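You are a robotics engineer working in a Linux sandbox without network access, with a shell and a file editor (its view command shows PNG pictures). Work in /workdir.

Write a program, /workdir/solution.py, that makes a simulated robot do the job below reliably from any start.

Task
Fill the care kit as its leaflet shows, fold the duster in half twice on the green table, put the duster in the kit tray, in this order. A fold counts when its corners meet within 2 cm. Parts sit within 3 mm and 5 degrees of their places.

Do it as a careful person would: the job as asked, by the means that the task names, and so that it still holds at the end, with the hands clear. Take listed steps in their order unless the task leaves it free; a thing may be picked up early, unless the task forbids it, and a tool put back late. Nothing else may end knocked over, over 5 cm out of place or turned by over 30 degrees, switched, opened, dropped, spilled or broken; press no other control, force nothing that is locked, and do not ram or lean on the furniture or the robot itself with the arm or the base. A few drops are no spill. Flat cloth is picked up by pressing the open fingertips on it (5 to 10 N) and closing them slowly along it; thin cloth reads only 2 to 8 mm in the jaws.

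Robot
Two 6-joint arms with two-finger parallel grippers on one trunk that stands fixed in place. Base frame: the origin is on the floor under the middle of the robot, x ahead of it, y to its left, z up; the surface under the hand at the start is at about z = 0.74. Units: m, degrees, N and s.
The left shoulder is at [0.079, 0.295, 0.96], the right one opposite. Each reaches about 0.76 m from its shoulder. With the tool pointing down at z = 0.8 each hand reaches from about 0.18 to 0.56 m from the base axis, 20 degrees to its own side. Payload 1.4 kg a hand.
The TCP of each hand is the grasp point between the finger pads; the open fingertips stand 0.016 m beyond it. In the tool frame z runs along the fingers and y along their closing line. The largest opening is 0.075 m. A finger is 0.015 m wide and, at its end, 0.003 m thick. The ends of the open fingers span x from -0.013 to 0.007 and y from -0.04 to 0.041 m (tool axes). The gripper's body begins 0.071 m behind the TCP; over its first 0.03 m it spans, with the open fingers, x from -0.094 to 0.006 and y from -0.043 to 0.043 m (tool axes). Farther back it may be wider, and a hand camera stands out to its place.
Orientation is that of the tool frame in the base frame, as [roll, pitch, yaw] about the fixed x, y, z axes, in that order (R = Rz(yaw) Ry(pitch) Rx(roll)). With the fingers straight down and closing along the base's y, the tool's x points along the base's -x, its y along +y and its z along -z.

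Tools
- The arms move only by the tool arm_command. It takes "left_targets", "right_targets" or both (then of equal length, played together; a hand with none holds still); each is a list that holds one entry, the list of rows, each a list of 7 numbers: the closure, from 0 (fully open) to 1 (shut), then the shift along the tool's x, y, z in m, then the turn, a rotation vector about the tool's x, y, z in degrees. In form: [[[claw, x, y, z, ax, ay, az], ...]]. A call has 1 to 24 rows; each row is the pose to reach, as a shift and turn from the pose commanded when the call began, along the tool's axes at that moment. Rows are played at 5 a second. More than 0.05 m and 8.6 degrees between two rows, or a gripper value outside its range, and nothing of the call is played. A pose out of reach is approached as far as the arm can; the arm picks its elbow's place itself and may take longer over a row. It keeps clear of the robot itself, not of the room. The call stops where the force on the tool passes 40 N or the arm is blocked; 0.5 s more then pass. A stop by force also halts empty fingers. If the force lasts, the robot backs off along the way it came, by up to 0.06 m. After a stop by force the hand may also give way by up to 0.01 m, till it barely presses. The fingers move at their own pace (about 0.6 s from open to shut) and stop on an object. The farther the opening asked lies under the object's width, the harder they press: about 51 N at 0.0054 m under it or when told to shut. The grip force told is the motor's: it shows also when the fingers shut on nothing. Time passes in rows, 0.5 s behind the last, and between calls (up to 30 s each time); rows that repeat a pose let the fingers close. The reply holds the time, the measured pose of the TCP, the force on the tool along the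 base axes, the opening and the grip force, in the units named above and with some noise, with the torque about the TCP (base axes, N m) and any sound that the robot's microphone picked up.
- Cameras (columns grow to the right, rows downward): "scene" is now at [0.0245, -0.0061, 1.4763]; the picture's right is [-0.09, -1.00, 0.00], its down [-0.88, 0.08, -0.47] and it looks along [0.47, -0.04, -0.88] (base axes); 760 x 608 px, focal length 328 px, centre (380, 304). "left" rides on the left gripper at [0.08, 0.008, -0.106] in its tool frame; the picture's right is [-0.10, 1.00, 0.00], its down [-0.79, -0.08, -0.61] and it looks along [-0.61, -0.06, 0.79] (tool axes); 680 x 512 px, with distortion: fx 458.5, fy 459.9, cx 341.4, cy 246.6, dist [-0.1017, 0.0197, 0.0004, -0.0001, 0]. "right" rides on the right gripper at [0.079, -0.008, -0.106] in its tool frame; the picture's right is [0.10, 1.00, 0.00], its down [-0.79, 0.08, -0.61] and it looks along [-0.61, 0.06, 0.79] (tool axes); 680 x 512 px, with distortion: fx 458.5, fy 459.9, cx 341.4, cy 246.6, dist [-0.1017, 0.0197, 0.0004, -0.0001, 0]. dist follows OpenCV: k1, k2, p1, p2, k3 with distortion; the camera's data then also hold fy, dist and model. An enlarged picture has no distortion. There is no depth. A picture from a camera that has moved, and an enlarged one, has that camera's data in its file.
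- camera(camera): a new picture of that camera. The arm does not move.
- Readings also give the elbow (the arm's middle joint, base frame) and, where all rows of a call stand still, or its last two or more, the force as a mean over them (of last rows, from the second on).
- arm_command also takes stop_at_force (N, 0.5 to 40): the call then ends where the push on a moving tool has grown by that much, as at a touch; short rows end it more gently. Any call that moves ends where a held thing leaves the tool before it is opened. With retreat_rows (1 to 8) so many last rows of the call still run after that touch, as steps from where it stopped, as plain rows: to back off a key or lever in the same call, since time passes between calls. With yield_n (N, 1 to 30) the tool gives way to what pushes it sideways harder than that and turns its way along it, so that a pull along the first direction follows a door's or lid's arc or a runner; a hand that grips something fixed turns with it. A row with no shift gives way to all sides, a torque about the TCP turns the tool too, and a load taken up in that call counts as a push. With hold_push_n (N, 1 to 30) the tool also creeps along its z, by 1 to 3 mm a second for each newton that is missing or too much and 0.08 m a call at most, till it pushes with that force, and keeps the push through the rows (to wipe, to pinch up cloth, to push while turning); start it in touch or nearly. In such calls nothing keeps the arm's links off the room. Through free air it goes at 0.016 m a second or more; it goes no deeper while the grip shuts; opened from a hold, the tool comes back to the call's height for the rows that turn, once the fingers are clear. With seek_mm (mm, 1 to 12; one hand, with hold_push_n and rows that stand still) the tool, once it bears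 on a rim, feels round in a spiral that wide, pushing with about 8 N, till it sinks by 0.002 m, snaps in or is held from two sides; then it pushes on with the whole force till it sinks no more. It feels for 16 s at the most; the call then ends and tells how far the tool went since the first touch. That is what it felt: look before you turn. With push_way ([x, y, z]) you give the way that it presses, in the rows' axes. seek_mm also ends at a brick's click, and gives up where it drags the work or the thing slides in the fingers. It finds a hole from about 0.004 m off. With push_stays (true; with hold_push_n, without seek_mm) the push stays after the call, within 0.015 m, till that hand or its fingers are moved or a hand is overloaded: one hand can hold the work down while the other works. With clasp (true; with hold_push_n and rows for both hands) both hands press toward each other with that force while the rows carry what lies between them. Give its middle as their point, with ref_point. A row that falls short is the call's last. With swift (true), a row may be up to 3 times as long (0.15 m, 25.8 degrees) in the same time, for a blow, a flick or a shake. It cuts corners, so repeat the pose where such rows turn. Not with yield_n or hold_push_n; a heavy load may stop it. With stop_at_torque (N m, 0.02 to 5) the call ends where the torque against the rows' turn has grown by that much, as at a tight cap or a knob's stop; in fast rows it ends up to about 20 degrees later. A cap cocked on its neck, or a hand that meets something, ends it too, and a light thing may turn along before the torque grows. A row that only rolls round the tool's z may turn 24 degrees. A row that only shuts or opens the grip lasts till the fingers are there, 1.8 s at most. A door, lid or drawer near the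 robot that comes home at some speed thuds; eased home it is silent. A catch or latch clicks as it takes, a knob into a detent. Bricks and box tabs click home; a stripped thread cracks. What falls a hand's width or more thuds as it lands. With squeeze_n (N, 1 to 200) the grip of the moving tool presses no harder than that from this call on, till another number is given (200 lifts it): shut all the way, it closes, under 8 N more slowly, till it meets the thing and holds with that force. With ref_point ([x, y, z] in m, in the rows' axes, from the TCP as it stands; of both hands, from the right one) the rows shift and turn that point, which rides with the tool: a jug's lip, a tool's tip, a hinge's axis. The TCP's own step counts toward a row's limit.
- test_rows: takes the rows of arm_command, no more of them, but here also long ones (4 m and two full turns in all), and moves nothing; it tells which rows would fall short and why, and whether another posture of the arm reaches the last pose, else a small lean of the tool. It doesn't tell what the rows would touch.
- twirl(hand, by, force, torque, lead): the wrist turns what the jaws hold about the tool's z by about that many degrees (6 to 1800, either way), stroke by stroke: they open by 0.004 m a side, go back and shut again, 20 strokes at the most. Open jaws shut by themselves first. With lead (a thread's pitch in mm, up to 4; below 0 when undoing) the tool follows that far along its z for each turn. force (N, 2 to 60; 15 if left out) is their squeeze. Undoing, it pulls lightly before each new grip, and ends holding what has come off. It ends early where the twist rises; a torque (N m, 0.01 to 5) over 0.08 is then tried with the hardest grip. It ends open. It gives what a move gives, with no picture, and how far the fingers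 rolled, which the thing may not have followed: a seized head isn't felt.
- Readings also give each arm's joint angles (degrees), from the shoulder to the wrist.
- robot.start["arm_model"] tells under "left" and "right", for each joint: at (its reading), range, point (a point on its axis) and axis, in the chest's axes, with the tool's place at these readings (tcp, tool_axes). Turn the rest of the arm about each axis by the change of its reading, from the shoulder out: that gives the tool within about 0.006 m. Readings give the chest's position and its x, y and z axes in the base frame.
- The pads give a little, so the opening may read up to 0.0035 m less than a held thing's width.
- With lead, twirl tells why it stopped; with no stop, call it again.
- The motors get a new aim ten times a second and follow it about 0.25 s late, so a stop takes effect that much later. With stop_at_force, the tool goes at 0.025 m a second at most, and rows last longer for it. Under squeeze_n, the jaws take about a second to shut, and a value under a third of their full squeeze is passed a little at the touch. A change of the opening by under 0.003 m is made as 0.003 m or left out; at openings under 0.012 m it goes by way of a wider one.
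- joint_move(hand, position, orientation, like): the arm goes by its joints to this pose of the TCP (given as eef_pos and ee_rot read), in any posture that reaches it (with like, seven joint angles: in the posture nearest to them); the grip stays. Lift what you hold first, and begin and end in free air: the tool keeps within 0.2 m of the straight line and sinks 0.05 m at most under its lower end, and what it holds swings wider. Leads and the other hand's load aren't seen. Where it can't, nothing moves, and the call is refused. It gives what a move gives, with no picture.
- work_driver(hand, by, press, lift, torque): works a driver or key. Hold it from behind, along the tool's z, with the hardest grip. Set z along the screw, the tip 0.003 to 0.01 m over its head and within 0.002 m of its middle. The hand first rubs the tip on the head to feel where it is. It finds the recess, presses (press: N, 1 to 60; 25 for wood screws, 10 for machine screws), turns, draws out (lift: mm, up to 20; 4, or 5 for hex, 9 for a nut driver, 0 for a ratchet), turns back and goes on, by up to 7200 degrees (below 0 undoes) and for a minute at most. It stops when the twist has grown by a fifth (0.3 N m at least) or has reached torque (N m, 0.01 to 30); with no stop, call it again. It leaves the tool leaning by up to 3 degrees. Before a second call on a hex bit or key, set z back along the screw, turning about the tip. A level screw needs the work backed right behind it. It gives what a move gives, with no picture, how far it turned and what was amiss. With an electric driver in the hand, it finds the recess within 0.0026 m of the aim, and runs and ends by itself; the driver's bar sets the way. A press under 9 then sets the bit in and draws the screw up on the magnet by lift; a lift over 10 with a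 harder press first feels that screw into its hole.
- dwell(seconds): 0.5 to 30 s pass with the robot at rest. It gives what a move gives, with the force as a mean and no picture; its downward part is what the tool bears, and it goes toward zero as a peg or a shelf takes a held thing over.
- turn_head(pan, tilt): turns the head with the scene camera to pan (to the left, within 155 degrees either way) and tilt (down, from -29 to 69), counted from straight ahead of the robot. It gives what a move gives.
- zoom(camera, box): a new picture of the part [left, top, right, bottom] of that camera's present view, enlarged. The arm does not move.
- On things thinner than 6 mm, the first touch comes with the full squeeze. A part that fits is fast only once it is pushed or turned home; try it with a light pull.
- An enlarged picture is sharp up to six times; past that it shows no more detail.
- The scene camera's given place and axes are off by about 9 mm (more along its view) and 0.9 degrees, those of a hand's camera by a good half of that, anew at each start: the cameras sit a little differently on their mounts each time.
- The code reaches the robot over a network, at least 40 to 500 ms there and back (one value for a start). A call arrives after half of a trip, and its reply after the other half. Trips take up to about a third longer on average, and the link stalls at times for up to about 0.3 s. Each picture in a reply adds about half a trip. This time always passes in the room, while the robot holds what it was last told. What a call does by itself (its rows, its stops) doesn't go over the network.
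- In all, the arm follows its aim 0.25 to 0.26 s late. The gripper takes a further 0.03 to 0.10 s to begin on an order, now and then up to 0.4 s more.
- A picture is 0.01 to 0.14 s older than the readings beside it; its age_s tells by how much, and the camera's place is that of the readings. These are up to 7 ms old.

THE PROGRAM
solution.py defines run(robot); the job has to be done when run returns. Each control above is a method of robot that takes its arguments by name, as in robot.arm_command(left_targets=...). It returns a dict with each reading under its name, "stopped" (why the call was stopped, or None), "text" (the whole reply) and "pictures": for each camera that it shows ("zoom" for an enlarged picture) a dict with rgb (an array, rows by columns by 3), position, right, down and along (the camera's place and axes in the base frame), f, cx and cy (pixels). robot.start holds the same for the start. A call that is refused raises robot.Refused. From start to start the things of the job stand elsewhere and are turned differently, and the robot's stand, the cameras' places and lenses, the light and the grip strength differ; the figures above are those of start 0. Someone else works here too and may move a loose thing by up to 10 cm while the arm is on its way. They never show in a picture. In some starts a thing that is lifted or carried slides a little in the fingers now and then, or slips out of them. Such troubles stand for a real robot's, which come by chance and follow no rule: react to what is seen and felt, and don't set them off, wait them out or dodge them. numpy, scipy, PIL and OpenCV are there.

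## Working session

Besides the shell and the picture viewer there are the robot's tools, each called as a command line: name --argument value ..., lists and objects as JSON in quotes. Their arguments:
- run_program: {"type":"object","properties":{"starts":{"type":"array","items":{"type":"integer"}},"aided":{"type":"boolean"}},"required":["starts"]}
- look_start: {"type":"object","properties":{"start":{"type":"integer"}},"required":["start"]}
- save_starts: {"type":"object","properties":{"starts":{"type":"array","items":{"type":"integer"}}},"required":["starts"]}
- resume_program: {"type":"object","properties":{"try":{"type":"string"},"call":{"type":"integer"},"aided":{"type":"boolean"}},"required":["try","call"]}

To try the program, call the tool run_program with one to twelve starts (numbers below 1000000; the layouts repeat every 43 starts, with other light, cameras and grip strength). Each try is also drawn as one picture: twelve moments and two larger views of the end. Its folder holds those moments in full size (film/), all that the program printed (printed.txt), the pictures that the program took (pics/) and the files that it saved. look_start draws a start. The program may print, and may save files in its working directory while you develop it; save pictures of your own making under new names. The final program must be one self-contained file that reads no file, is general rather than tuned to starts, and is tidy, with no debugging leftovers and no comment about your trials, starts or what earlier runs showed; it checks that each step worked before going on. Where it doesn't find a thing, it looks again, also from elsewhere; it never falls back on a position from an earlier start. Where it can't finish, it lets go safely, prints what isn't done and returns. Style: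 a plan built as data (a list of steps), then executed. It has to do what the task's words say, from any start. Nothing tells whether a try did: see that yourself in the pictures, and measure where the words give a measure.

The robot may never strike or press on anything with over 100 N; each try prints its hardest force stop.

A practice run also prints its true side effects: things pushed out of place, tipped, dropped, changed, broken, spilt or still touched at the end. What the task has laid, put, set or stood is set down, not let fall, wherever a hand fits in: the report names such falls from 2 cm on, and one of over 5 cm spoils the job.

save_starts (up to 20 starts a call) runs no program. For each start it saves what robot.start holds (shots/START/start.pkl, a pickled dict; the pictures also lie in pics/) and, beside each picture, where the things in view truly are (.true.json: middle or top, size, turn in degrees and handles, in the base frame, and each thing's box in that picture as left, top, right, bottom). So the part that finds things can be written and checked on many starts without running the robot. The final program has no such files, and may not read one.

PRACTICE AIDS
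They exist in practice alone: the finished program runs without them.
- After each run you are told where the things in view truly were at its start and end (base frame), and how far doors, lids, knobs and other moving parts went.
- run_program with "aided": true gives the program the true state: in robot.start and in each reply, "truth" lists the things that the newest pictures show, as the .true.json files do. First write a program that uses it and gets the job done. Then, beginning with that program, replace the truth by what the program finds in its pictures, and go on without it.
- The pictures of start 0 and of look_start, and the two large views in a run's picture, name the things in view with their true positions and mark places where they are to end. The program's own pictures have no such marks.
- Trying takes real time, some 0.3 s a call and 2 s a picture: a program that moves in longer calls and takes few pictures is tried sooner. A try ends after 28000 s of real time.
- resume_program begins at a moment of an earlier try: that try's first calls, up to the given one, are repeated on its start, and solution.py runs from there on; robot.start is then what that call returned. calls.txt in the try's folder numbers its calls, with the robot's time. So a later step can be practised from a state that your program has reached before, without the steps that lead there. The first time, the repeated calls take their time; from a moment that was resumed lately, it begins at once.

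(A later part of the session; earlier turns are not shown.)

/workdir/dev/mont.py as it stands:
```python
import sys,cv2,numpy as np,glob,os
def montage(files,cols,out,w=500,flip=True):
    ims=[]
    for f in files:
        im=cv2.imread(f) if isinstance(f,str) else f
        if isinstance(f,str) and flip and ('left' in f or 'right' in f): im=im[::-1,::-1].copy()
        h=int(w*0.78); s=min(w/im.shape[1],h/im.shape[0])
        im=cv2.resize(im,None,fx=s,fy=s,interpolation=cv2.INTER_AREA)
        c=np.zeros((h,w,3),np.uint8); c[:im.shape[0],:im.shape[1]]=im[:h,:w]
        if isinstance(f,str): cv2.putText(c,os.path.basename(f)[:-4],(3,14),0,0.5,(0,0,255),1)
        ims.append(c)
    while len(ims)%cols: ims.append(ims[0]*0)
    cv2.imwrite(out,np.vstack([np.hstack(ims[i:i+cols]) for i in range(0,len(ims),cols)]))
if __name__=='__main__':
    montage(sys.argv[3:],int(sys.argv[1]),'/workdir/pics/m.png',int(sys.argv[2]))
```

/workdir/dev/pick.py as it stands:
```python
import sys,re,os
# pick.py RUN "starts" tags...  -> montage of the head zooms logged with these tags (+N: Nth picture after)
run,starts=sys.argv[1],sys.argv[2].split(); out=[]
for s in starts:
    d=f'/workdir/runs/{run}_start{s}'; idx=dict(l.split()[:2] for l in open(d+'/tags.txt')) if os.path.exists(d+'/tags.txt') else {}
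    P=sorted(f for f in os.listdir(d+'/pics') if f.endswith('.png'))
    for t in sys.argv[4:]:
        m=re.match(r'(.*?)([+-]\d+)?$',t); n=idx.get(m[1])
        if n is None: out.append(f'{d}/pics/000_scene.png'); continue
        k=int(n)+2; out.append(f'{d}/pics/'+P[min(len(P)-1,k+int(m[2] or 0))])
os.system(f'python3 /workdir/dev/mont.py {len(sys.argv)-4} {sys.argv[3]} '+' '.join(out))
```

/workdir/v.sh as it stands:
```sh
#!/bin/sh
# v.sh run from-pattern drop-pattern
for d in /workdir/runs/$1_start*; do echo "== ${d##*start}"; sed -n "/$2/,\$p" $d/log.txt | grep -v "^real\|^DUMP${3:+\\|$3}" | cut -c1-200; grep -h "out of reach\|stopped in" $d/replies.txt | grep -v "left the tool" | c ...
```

run_program --starts '[0,10,14,8,28,29]' --aided true

```text
start 0: the program ran to its end; ended at 231 s after 112 calls; force stops 0; side effects: none; picture: runs/064_start0/film.png
truly, at the start (base frame, m): polish tin middle [0.356, 0.335, 0.755], turned 120.0 degrees; oil bottle middle [0.445, 0.283, 0.779], turned 68.0 degrees; buffing brush middle [0.637, 0.288, 0.759], turned 42.0 degrees; filler stick middle [0.701, 0.227, 0.765], turned -64.0 degrees; filler stick middle [0.264, 0.264, 0.765], turned -78.0 degrees; duster middle [0.423, 0.032, 0.74], its own corners [[0.253, 0.196, 0.741], [0.262, -0.128, 0.741], [0.585, -0.125, 0.741], [0.576, 0.198, 0.741]], 100% lying open; green table top [0.535, -0.02, 0.74], turned -90.0 degrees; kit tray top [0.389, -0.286, 0.745], turned -90.0 degrees; kit tray middle [0.43, -0.286, 0.753], turned -90.0 degrees
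truly, at the end (base frame, m): polish tin middle [0.356, 0.335, 0.755], turned 120.0 degrees; oil bottle middle [0.445, 0.283, 0.779], turned 68.0 degrees; buffing brush middle [0.637, 0.288, 0.759], turned 42.0 degrees; filler stick middle [0.701, 0.227, 0.765], turned -64.0 degrees; filler stick middle [0.264, 0.264, 0.765], turned -78.0 degrees; duster middle [0.383, -0.312, 0.759], its own corners [[0.484, -0.358, 0.746], [0.273, -0.227, 0.778], [0.501, -0.354, 0.758], [0.472, -0.367, 0.761]], 30% lying open; green table top [0.535, -0.02, 0.74], turned -90.0 degrees; kit tray top [0.389, -0.286, 0.745], turned -90.0 degrees

start 10: the program ran to its end; ended at 244 s after 105 calls; force stops 0; side effects: none; picture: runs/064_start10/film.png
truly, at the start (base frame, m): polish tin middle [0.428, 0.342, 0.755], turned -80.0 degrees; oil bottle middle [0.648, 0.422, 0.779], turned -50.0 degrees; buffing brush middle [0.514, 0.308, 0.759], turned -131.0 degrees; filler stick middle [0.561, 0.388, 0.765], turned 73.0 degrees; filler stick middle [0.338, 0.396, 0.765], turned 82.0 degrees; duster middle [0.489, 0.084, 0.74], its own corners [[0.312, 0.242, 0.741], [0.333, -0.081, 0.741], [0.655, -0.067, 0.741], [0.635, 0.256, 0.741]], 100% lying open; green table top [0.585, 0.03, 0.74], turned -90.0 degrees; kit tray top [0.439, -0.236, 0.745], turned -90.0 degrees; kit tray middle [0.48, -0.236, 0.753], turned -90.0 degrees
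truly, at the end (base frame, m): polish tin middle [0.428, 0.342, 0.755], turned -80.0 degrees; oil bottle middle [0.648, 0.422, 0.779], turned -50.0 degrees; buffing brush middle [0.514, 0.308, 0.759], turned -131.0 degrees; filler stick middle [0.561, 0.388, 0.765], turned 73.0 degrees; filler stick middle [0.338, 0.396, 0.765], turned 82.0 degrees; duster middle [0.443, -0.274, 0.759], its own corners [[0.532, -0.31, 0.747], [0.36, -0.185, 0.746], [0.547, -0.298, 0.746], [0.523, -0.307, 0.751]], 22% lying open; green table top [0.585, 0.03, 0.74], turned -90.0 degrees; kit tray top [0.439, -0.236, 0.745], turned -90.0 degrees

start 14: the program ran to its end; ended at 232 s after 99 calls; force stops 0; side effects: none; picture: runs/064_start14/film.png
truly, at the start (base frame, m): polish tin middle [0.423, 0.418, 0.755], turned 28.0 degrees; oil bottle middle [0.679, 0.383, 0.779], turned -144.0 degrees; buffing brush middle [0.544, 0.39, 0.759], turned 39.0 degrees; filler stick middle [0.738, 0.304, 0.765], turned 170.0 degrees; filler stick middle [0.523, 0.318, 0.765], turned 159.0 degrees; duster middle [0.537, 0.109, 0.74], its own corners [[0.358, 0.264, 0.741], [0.383, -0.058, 0.741], [0.705, -0.04, 0.741], [0.68, 0.282, 0.741]], 100% lying open; green table top [0.635, 0.03, 0.74], turned -90.0 degrees; kit tray top [0.489, -0.236, 0.745], turned -90.0 degrees; kit tray middle [0.53, -0.236, 0.753], turned -90.0 degrees
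truly, at the end (base frame, m): polish tin middle [0.423, 0.418, 0.755], turned 28.0 degrees; oil bottle middle [0.679, 0.383, 0.779], turned -144.0 degrees; buffing brush middle [0.544, 0.39, 0.759], turned 39.0 degrees; filler stick middle [0.738, 0.304, 0.765], turned 170.0 degrees; filler stick middle [0.523, 0.318, 0.765], turned 159.0 degrees; duster middle [0.478, -0.272, 0.756], its own corners [[0.545, -0.182, 0.746], [0.556, -0.322, 0.75], [0.58, -0.313, 0.763], [0.567, -0.306, 0.746]], 25% lying open; green table top [0.635, 0.03, 0.74], turned -90.0 degrees; kit tray top [0.489, -0.236, 0.745], turned -90.0 degrees

start 8: the program ran to its end; ended at 244 s after 102 calls; force stops 0; side effects: none; picture: runs/064_start8/film.png
truly, at the start (base frame, m): polish tin middle [0.301, 0.248, 0.755], turned 179.0 degrees; oil bottle middle [0.621, 0.328, 0.779], turned 78.0 degrees; buffing brush middle [0.386, 0.275, 0.759], turned 40.0 degrees; filler stick middle [0.478, 0.333, 0.765], turned -32.0 degrees; filler stick middle [0.456, 0.285, 0.765], turned -167.0 degrees; duster middle [0.434, 0.024, 0.74], its own corners [[0.269, 0.193, 0.741], [0.268, -0.131, 0.741], [0.591, -0.137, 0.741], [0.592, 0.186, 0.741]], 100% lying open; green table top [0.535, -0.02, 0.74], turned -90.0 degrees; kit tray top [0.389, -0.286, 0.745], turned -90.0 degrees; kit tray middle [0.43, -0.286, 0.753], turned -90.0 degrees
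truly, at the end (base frame, m): polish tin middle [0.301, 0.248, 0.755], turned 179.0 degrees; oil bottle middle [0.621, 0.328, 0.779], turned 78.0 degrees; buffing brush middle [0.386, 0.275, 0.759], turned 40.0 degrees; filler stick middle [0.478, 0.333, 0.765], turned -32.0 degrees; filler stick middle [0.456, 0.285, 0.765], turned -167.0 degrees; duster middle [0.378, -0.281, 0.758], its own corners [[0.412, -0.137, 0.749], [0.25, -0.234, 0.759], [0.512, -0.339, 0.761], [0.493, -0.344, 0.746]], 35% lying open; green table top [0.535, -0.02, 0.74], turned -90.0 degrees; kit tray top [0.389, -0.286, 0.745], turned -90.0 degrees

start 28: the program ran to its end; ended at 233 s after 93 calls; force stops 0; side effects: none; picture: runs/064_start28/film.png
truly, at the start (base frame, m): polish tin middle [0.632, 0.287, 0.755], turned 166.0 degrees; oil bottle middle [0.336, 0.251, 0.779], turned -75.0 degrees; buffing brush middle [0.282, 0.401, 0.759], turned -177.0 degrees; filler stick middle [0.551, 0.331, 0.765], turned 133.0 degrees; filler stick middle [0.334, 0.373, 0.765], turned -18.0 degrees; duster middle [0.435, 0.049, 0.74], its own corners [[0.238, 0.181, 0.741], [0.303, -0.136, 0.741], [0.621, -0.077, 0.741], [0.556, 0.239, 0.741]], 100% lying open; green table top [0.535, -0.02, 0.74], turned -90.0 degrees; kit tray top [0.389, -0.286, 0.745], turned -90.0 degrees; kit tray middle [0.43, -0.286, 0.753], turned -90.0 degrees
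truly, at the end (base frame, m): polish tin middle [0.632, 0.287, 0.755], turned 166.0 degrees; oil bottle middle [0.336, 0.251, 0.779], turned -75.0 degrees; buffing brush middle [0.282, 0.401, 0.759], turned -177.0 degrees; filler stick middle [0.551, 0.331, 0.765], turned 133.0 degrees; filler stick middle [0.334, 0.373, 0.765], turned -18.0 degrees; duster middle [0.378, -0.313, 0.76], its own corners [[0.415, -0.244, 0.746], [0.284, -0.307, 0.753], [0.511, -0.334, 0.763], [0.493, -0.344, 0.746]], 24% lying open; green table top [0.535, -0.02, 0.74], turned -90.0 degrees; kit tray top [0.389, -0.286, 0.745], turned -90.0 degrees

start 29: the program ran to its end; ended at 243 s after 93 calls; force stops 0; side effects: none; picture: runs/064_start29/film.png
truly, at the start (base frame, m): polish tin middle [0.556, 0.252, 0.755], turned -106.0 degrees; oil bottle middle [0.402, 0.236, 0.779], turned -160.0 degrees; buffing brush middle [0.468, 0.302, 0.759], turned -52.0 degrees; filler stick middle [0.468, 0.389, 0.765], turned -61.0 degrees; filler stick middle [0.609, 0.331, 0.765], turned 7.0 degrees; duster middle [0.549, 0.019, 0.74], its own corners [[0.373, 0.178, 0.741], [0.391, -0.145, 0.741], [0.714, -0.133, 0.741], [0.696, 0.189, 0.741]], 100% lying open; green table top [0.635, -0.02, 0.74], turned -90.0 degrees; kit tray top [0.489, -0.286, 0.745], turned -90.0 degrees; kit tray middle [0.53, -0.286, 0.753], turned -90.0 degrees
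truly, at the end (base frame, m): polish tin middle [0.556, 0.252, 0.755], turned -106.0 degrees; oil bottle middle [0.402, 0.236, 0.779], turned -160.0 degrees; buffing brush middle [0.468, 0.302, 0.759], turned -52.0 degrees; filler stick middle [0.468, 0.389, 0.765], turned -61.0 degrees; filler stick middle [0.609, 0.331, 0.765], turned 7.0 degrees; duster middle [0.489, -0.305, 0.761], its own corners [[0.527, -0.227, 0.746], [0.388, -0.27, 0.746], [0.602, -0.363, 0.761], [0.591, -0.368, 0.746]], 26% lying open; green table top [0.635, -0.02, 0.74], turned -90.0 degrees; kit tray top [0.487, -0.287, 0.745], turned -90.0 degrees
```

```bash
cd /workdir && ./v.sh 064 pinch "learn\|match" | cut -c1-150; python3 dev/pick.py 064 "0 10 14 8 28 29" 320 ahead dragged fold2 four hang tray
```

```text
== 0
   pinch [('[5,-1,1]', 1.8, 51), ('[2,3,-2]', 1.8, 51)]
GAPS [-3,-8] [0,-4]
spun GAPS [-7,-7] [-7,2] angle 4 at [464,-59]
   pinch [('[6,5,-2]', 1.8, 51)]
   pinch [('[4,-6,1]', 1.8, 33)]
  half 57.6 held [[-55,127,-169],[1,-12,0]] far [191,-39] [1.8, 1.8]
  flipped top 30 S 242.6 flat 242.6 [[0,0,0],[-171,172,0],[-32,1,14],[-17,-10,0]]
  fold2 top 30 S 243.3 flat 243.3 [[0,0,0],[-171,173,0],[-11,-4,17],[-17,-10,1]]
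  far moved [1,-3]
  hem 0.0
  relaid top 30 S 244.7 flat 244.7 [[0,0,0],[-173,173,0],[-10,-4,17],[-17,-10,1]]
  erased top 30 S 244.7 flat 244.7 [[0,0,0],[-173,173,0],[-9,-5,17],[-17,-10,1]]
   pinch [('[-3,3,-1]', 4.0, 36)]
  hang top 310 S 274.2 flat 95.5 [[0,0,0],[-90,-5,-243],[4,14,14],[-20,-7,13]]
  tray top 50 S 261.7 flat 261.0 [[0,0,0],[-213,127,32],[17,4,12],[-12,-9,15]]
  open 0.3
== 10
   pinch [('[3,0,-1]', 1.9, 58), ('[2,2,-1]', 1.9, 59)]
GAPS [-3,-7] [0,-3]
spun GAPS [-7,1] [-7,1] angle 4 at [486,-23]
   pinch [('[7,4,-1]', 1.9, 58)]
   pinch [('[3,-7,-1]', 1.9, 24)]
  half 58.0 held [[-66,147,-125],[2,-12,0]] far [184,-7] [1.9, 1.9]
  flipped top 34 S 229.9 flat 229.9 [[0,0,0],[-158,167,0],[-27,-1,12],[-10,-1,1]]
  fold2 top 39 S 231.3 flat 231.3 [[0,0,0],[-160,167,0],[-14,-8,13],[-10,-1,1]]
  far moved [0,0]
  hem 0.7
  relaid top 54 S 133.8 flat 129.4 [[0,0,0],[-84,91,49],[8,0,15],[-9,-2,1]]
  erased top 57 S 155.8 flat 153.6 [[0,0,0],[-106,102,41],[8,-1,15],[-9,-2,1]]
   pinch [('[3,4,-2]', 2.6, 35)]
  hang top 305 S 255.2 flat 74.7 [[0,0,0],[-54,-23,-244],[13,10,0],[-8,-7,0]]
  tray top 60 S 218.5 flat 218.5 [[0,0,0],[-173,124,-1],[15,12,-1],[-9,3,4]]
  open 0.22
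== 14
   pinch [('[2,0,-1]', 1.8, 56), ('[0,3,-3]', 1.6, 56)]
GAPS [-3,-6] [-1,-6]
spun GAPS [-6,-1] [-9,2] angle 4 at [522,-27]
   pinch [('[7,5,-2]', 1.9, 47)]
   pinch [('[-1,-5,-1]', 5.6, 10)]
  half 57.5 held [[-5,0,9],[0,-13,1]] far [198,-35] [1.6, 1.9]
  flipped top 40 S 51.1 flat 45.5 [[0,0,0],[-44,7,25],[-45,-7,17],[-16,-10,1]]
  fold2 top 39 S 30.0 flat 29.2 [[0,0,0],[-27,-11,7],[-22,-11,12],[-16,-10,1]]
  far moved [13,4]
  hem 0.0
  relaid top 39 S 29.5 flat 28.6 [[0,0,0],[-26,-12,7],[-20,-12,12],[-15,-9,0]]
  erased top 39 S 32.8 flat 31.8 [[0,0,0],[-28,-15,8],[0,-10,11],[-15,-9,0]]
   pinch [('[10,7,-3]', 2.5, 56)]
  hang top 313 S 280.9 flat 97.8 [[0,0,0],[-94,27,263],[-80,42,266],[-86,36,250]]
  tray top 49 S 140.5 flat 140.4 [[0,0,0],[11,-140,4],[35,-131,17],[22,-124,0]]
  open 0.25
== 28
   pinch [('[3,0,1]', 1.8, 60), ('[1,1,-1]', 1.7, 59)]
GAPS [-2,-8] [1,-4]
spun GAPS [-8,-2] [-8,1] angle 4 at [472,-75]
   pinch [('[8,6,-1]', 1.8, 60)]
   pinch [('[2,-9,1]', 5.0, 10)]
  half 55.8 held [[-20,147,-158],[2,-13,0]] far [195,-34] [1.8, 1.8]
  flipped top 30 S 241.1 flat 241.1 [[0,0,0],[-173,168,0],[-36,-5,12],[-22,-13,0]]
  fold2 top 29 S 242.6 flat 242.6 [[0,0,0],[-174,169,0],[-16,-8,17],[-21,-12,0]]
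  far moved [4,-3]
  ironing top 30 S 231.3 flat 231.2 [[0,0,0],[-164,163,6],[-16,-9,17],[-21,-12,0]]
  ironed top 30 S 230.5 flat 230.5 [[0,0,0],[-162,164,3],[-15,-10,17],[-21,-12,0]]
   pinch [('[0,3,-2]', 4.3, 18)]
  hang top 309 S 301.1 flat 173.0 [[0,0,0],[-170,32,98],[-35,73,290],[-55,67,273]]
  tray top 52 S 228.8 flat 228.6 [[0,0,0],[-131,-63,7],[96,-90,17],[78,-100,0]]
  open 0.24
== 29
   pinch [('[1,1,-2]', 1.8, 56), ('[1,3,-2]', 1.8, 56)]
GAPS [-3,-7] [-2,-5]
spun GAPS [-8,-1] [-8,1] angle 9 at [536,-60]
   pinch [('[9,5,-2]', 1.8, 55)]
   pinch [('[4,-9,-2]', 4.9, 9)]
  half 57.8 held [[-46,150,-149],[4,-9,0]] far [194,-23] [1.8, 1.8]
  flipped top 33 S 230.5 flat 230.5 [[0,0,0],[-167,159,0],[-29,2,13],[-10,-1,1]]
  fold2 top 32 S 232.0 flat 232.0 [[0,0,0],[-169,159,0],[-10,0,16],[-10,-1,1]]
  far moved [3,0]
  ironing top 36 S 230.5 flat 230.5 [[0,0,0],[-166,160,0],[-9,0,16],[-10,-1,1]]
  ironed top 35 S 231.9 flat 231.9 [[0,0,0],[-168,160,0],[-9,0,16],[-10,-1,1]]
   pinch [('[0,1,-4]', 4.7, 7)]
  hang top 307 S 303.1 flat 152.4 [[0,0,0],[-152,9,98],[-36,55,296],[-49,45,280]]
   tight -6.2
  tray top 50 S 233.8 flat 233.3 [[0,0,0],[-138,-45,0],[77,-135,15],[66,-140,0]]
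  open 0.26
right hand out of reach, approached as far as the arm can: row 4 (row 4: the arm can't take that pose from this posture; short by 
== 8
   pinch [('[4,-1,0]', 1.8, 46), ('[0,1,-1]', 1.8, 29)]
GAPS [-3,-9] [0,-3]
spun GAPS [-9,0] [-5,0] angle 4 at [462,-75]
   pinch [('[8,5,-1]', 1.8, 58)]
   pinch [('[2,-7,1]', 3.0, 59)]
  half 57.2 held [[-38,159,-142],[1,-13,0]] far [190,-27] [1.8, 1.8]
  flipped top 36 S 244.3 flat 244.3 [[0,0,0],[-162,183,0],[-35,0,11],[-10,-1,1]]
  fold2 top 36 S 246.4 flat 246.4 [[0,0,0],[-164,184,0],[-14,-4,18],[-10,-1,1]]
  far moved [9,0]
  ironing top 34 S 247.8 flat 247.8 [[0,0,0],[-165,185,0],[-15,-4,18],[-10,-1,1]]
  ironed top 34 S 247.8 flat 247.8 [[0,0,0],[-165,185,0],[-15,-4,18],[-10,-1,1]]
   pinch [('[0,1,-1]', 2.4, 58)]
  hang top 308 S 296.9 flat 166.4 [[0,0,0],[-159,-48,40],[-57,-28,290],[-70,-39,278]]
  tray top 54 S 282.3 flat 282.3 [[0,0,0],[-163,-96,10],[99,-203,12],[80,-207,-3]]
  open 0.35
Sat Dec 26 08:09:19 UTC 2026
```

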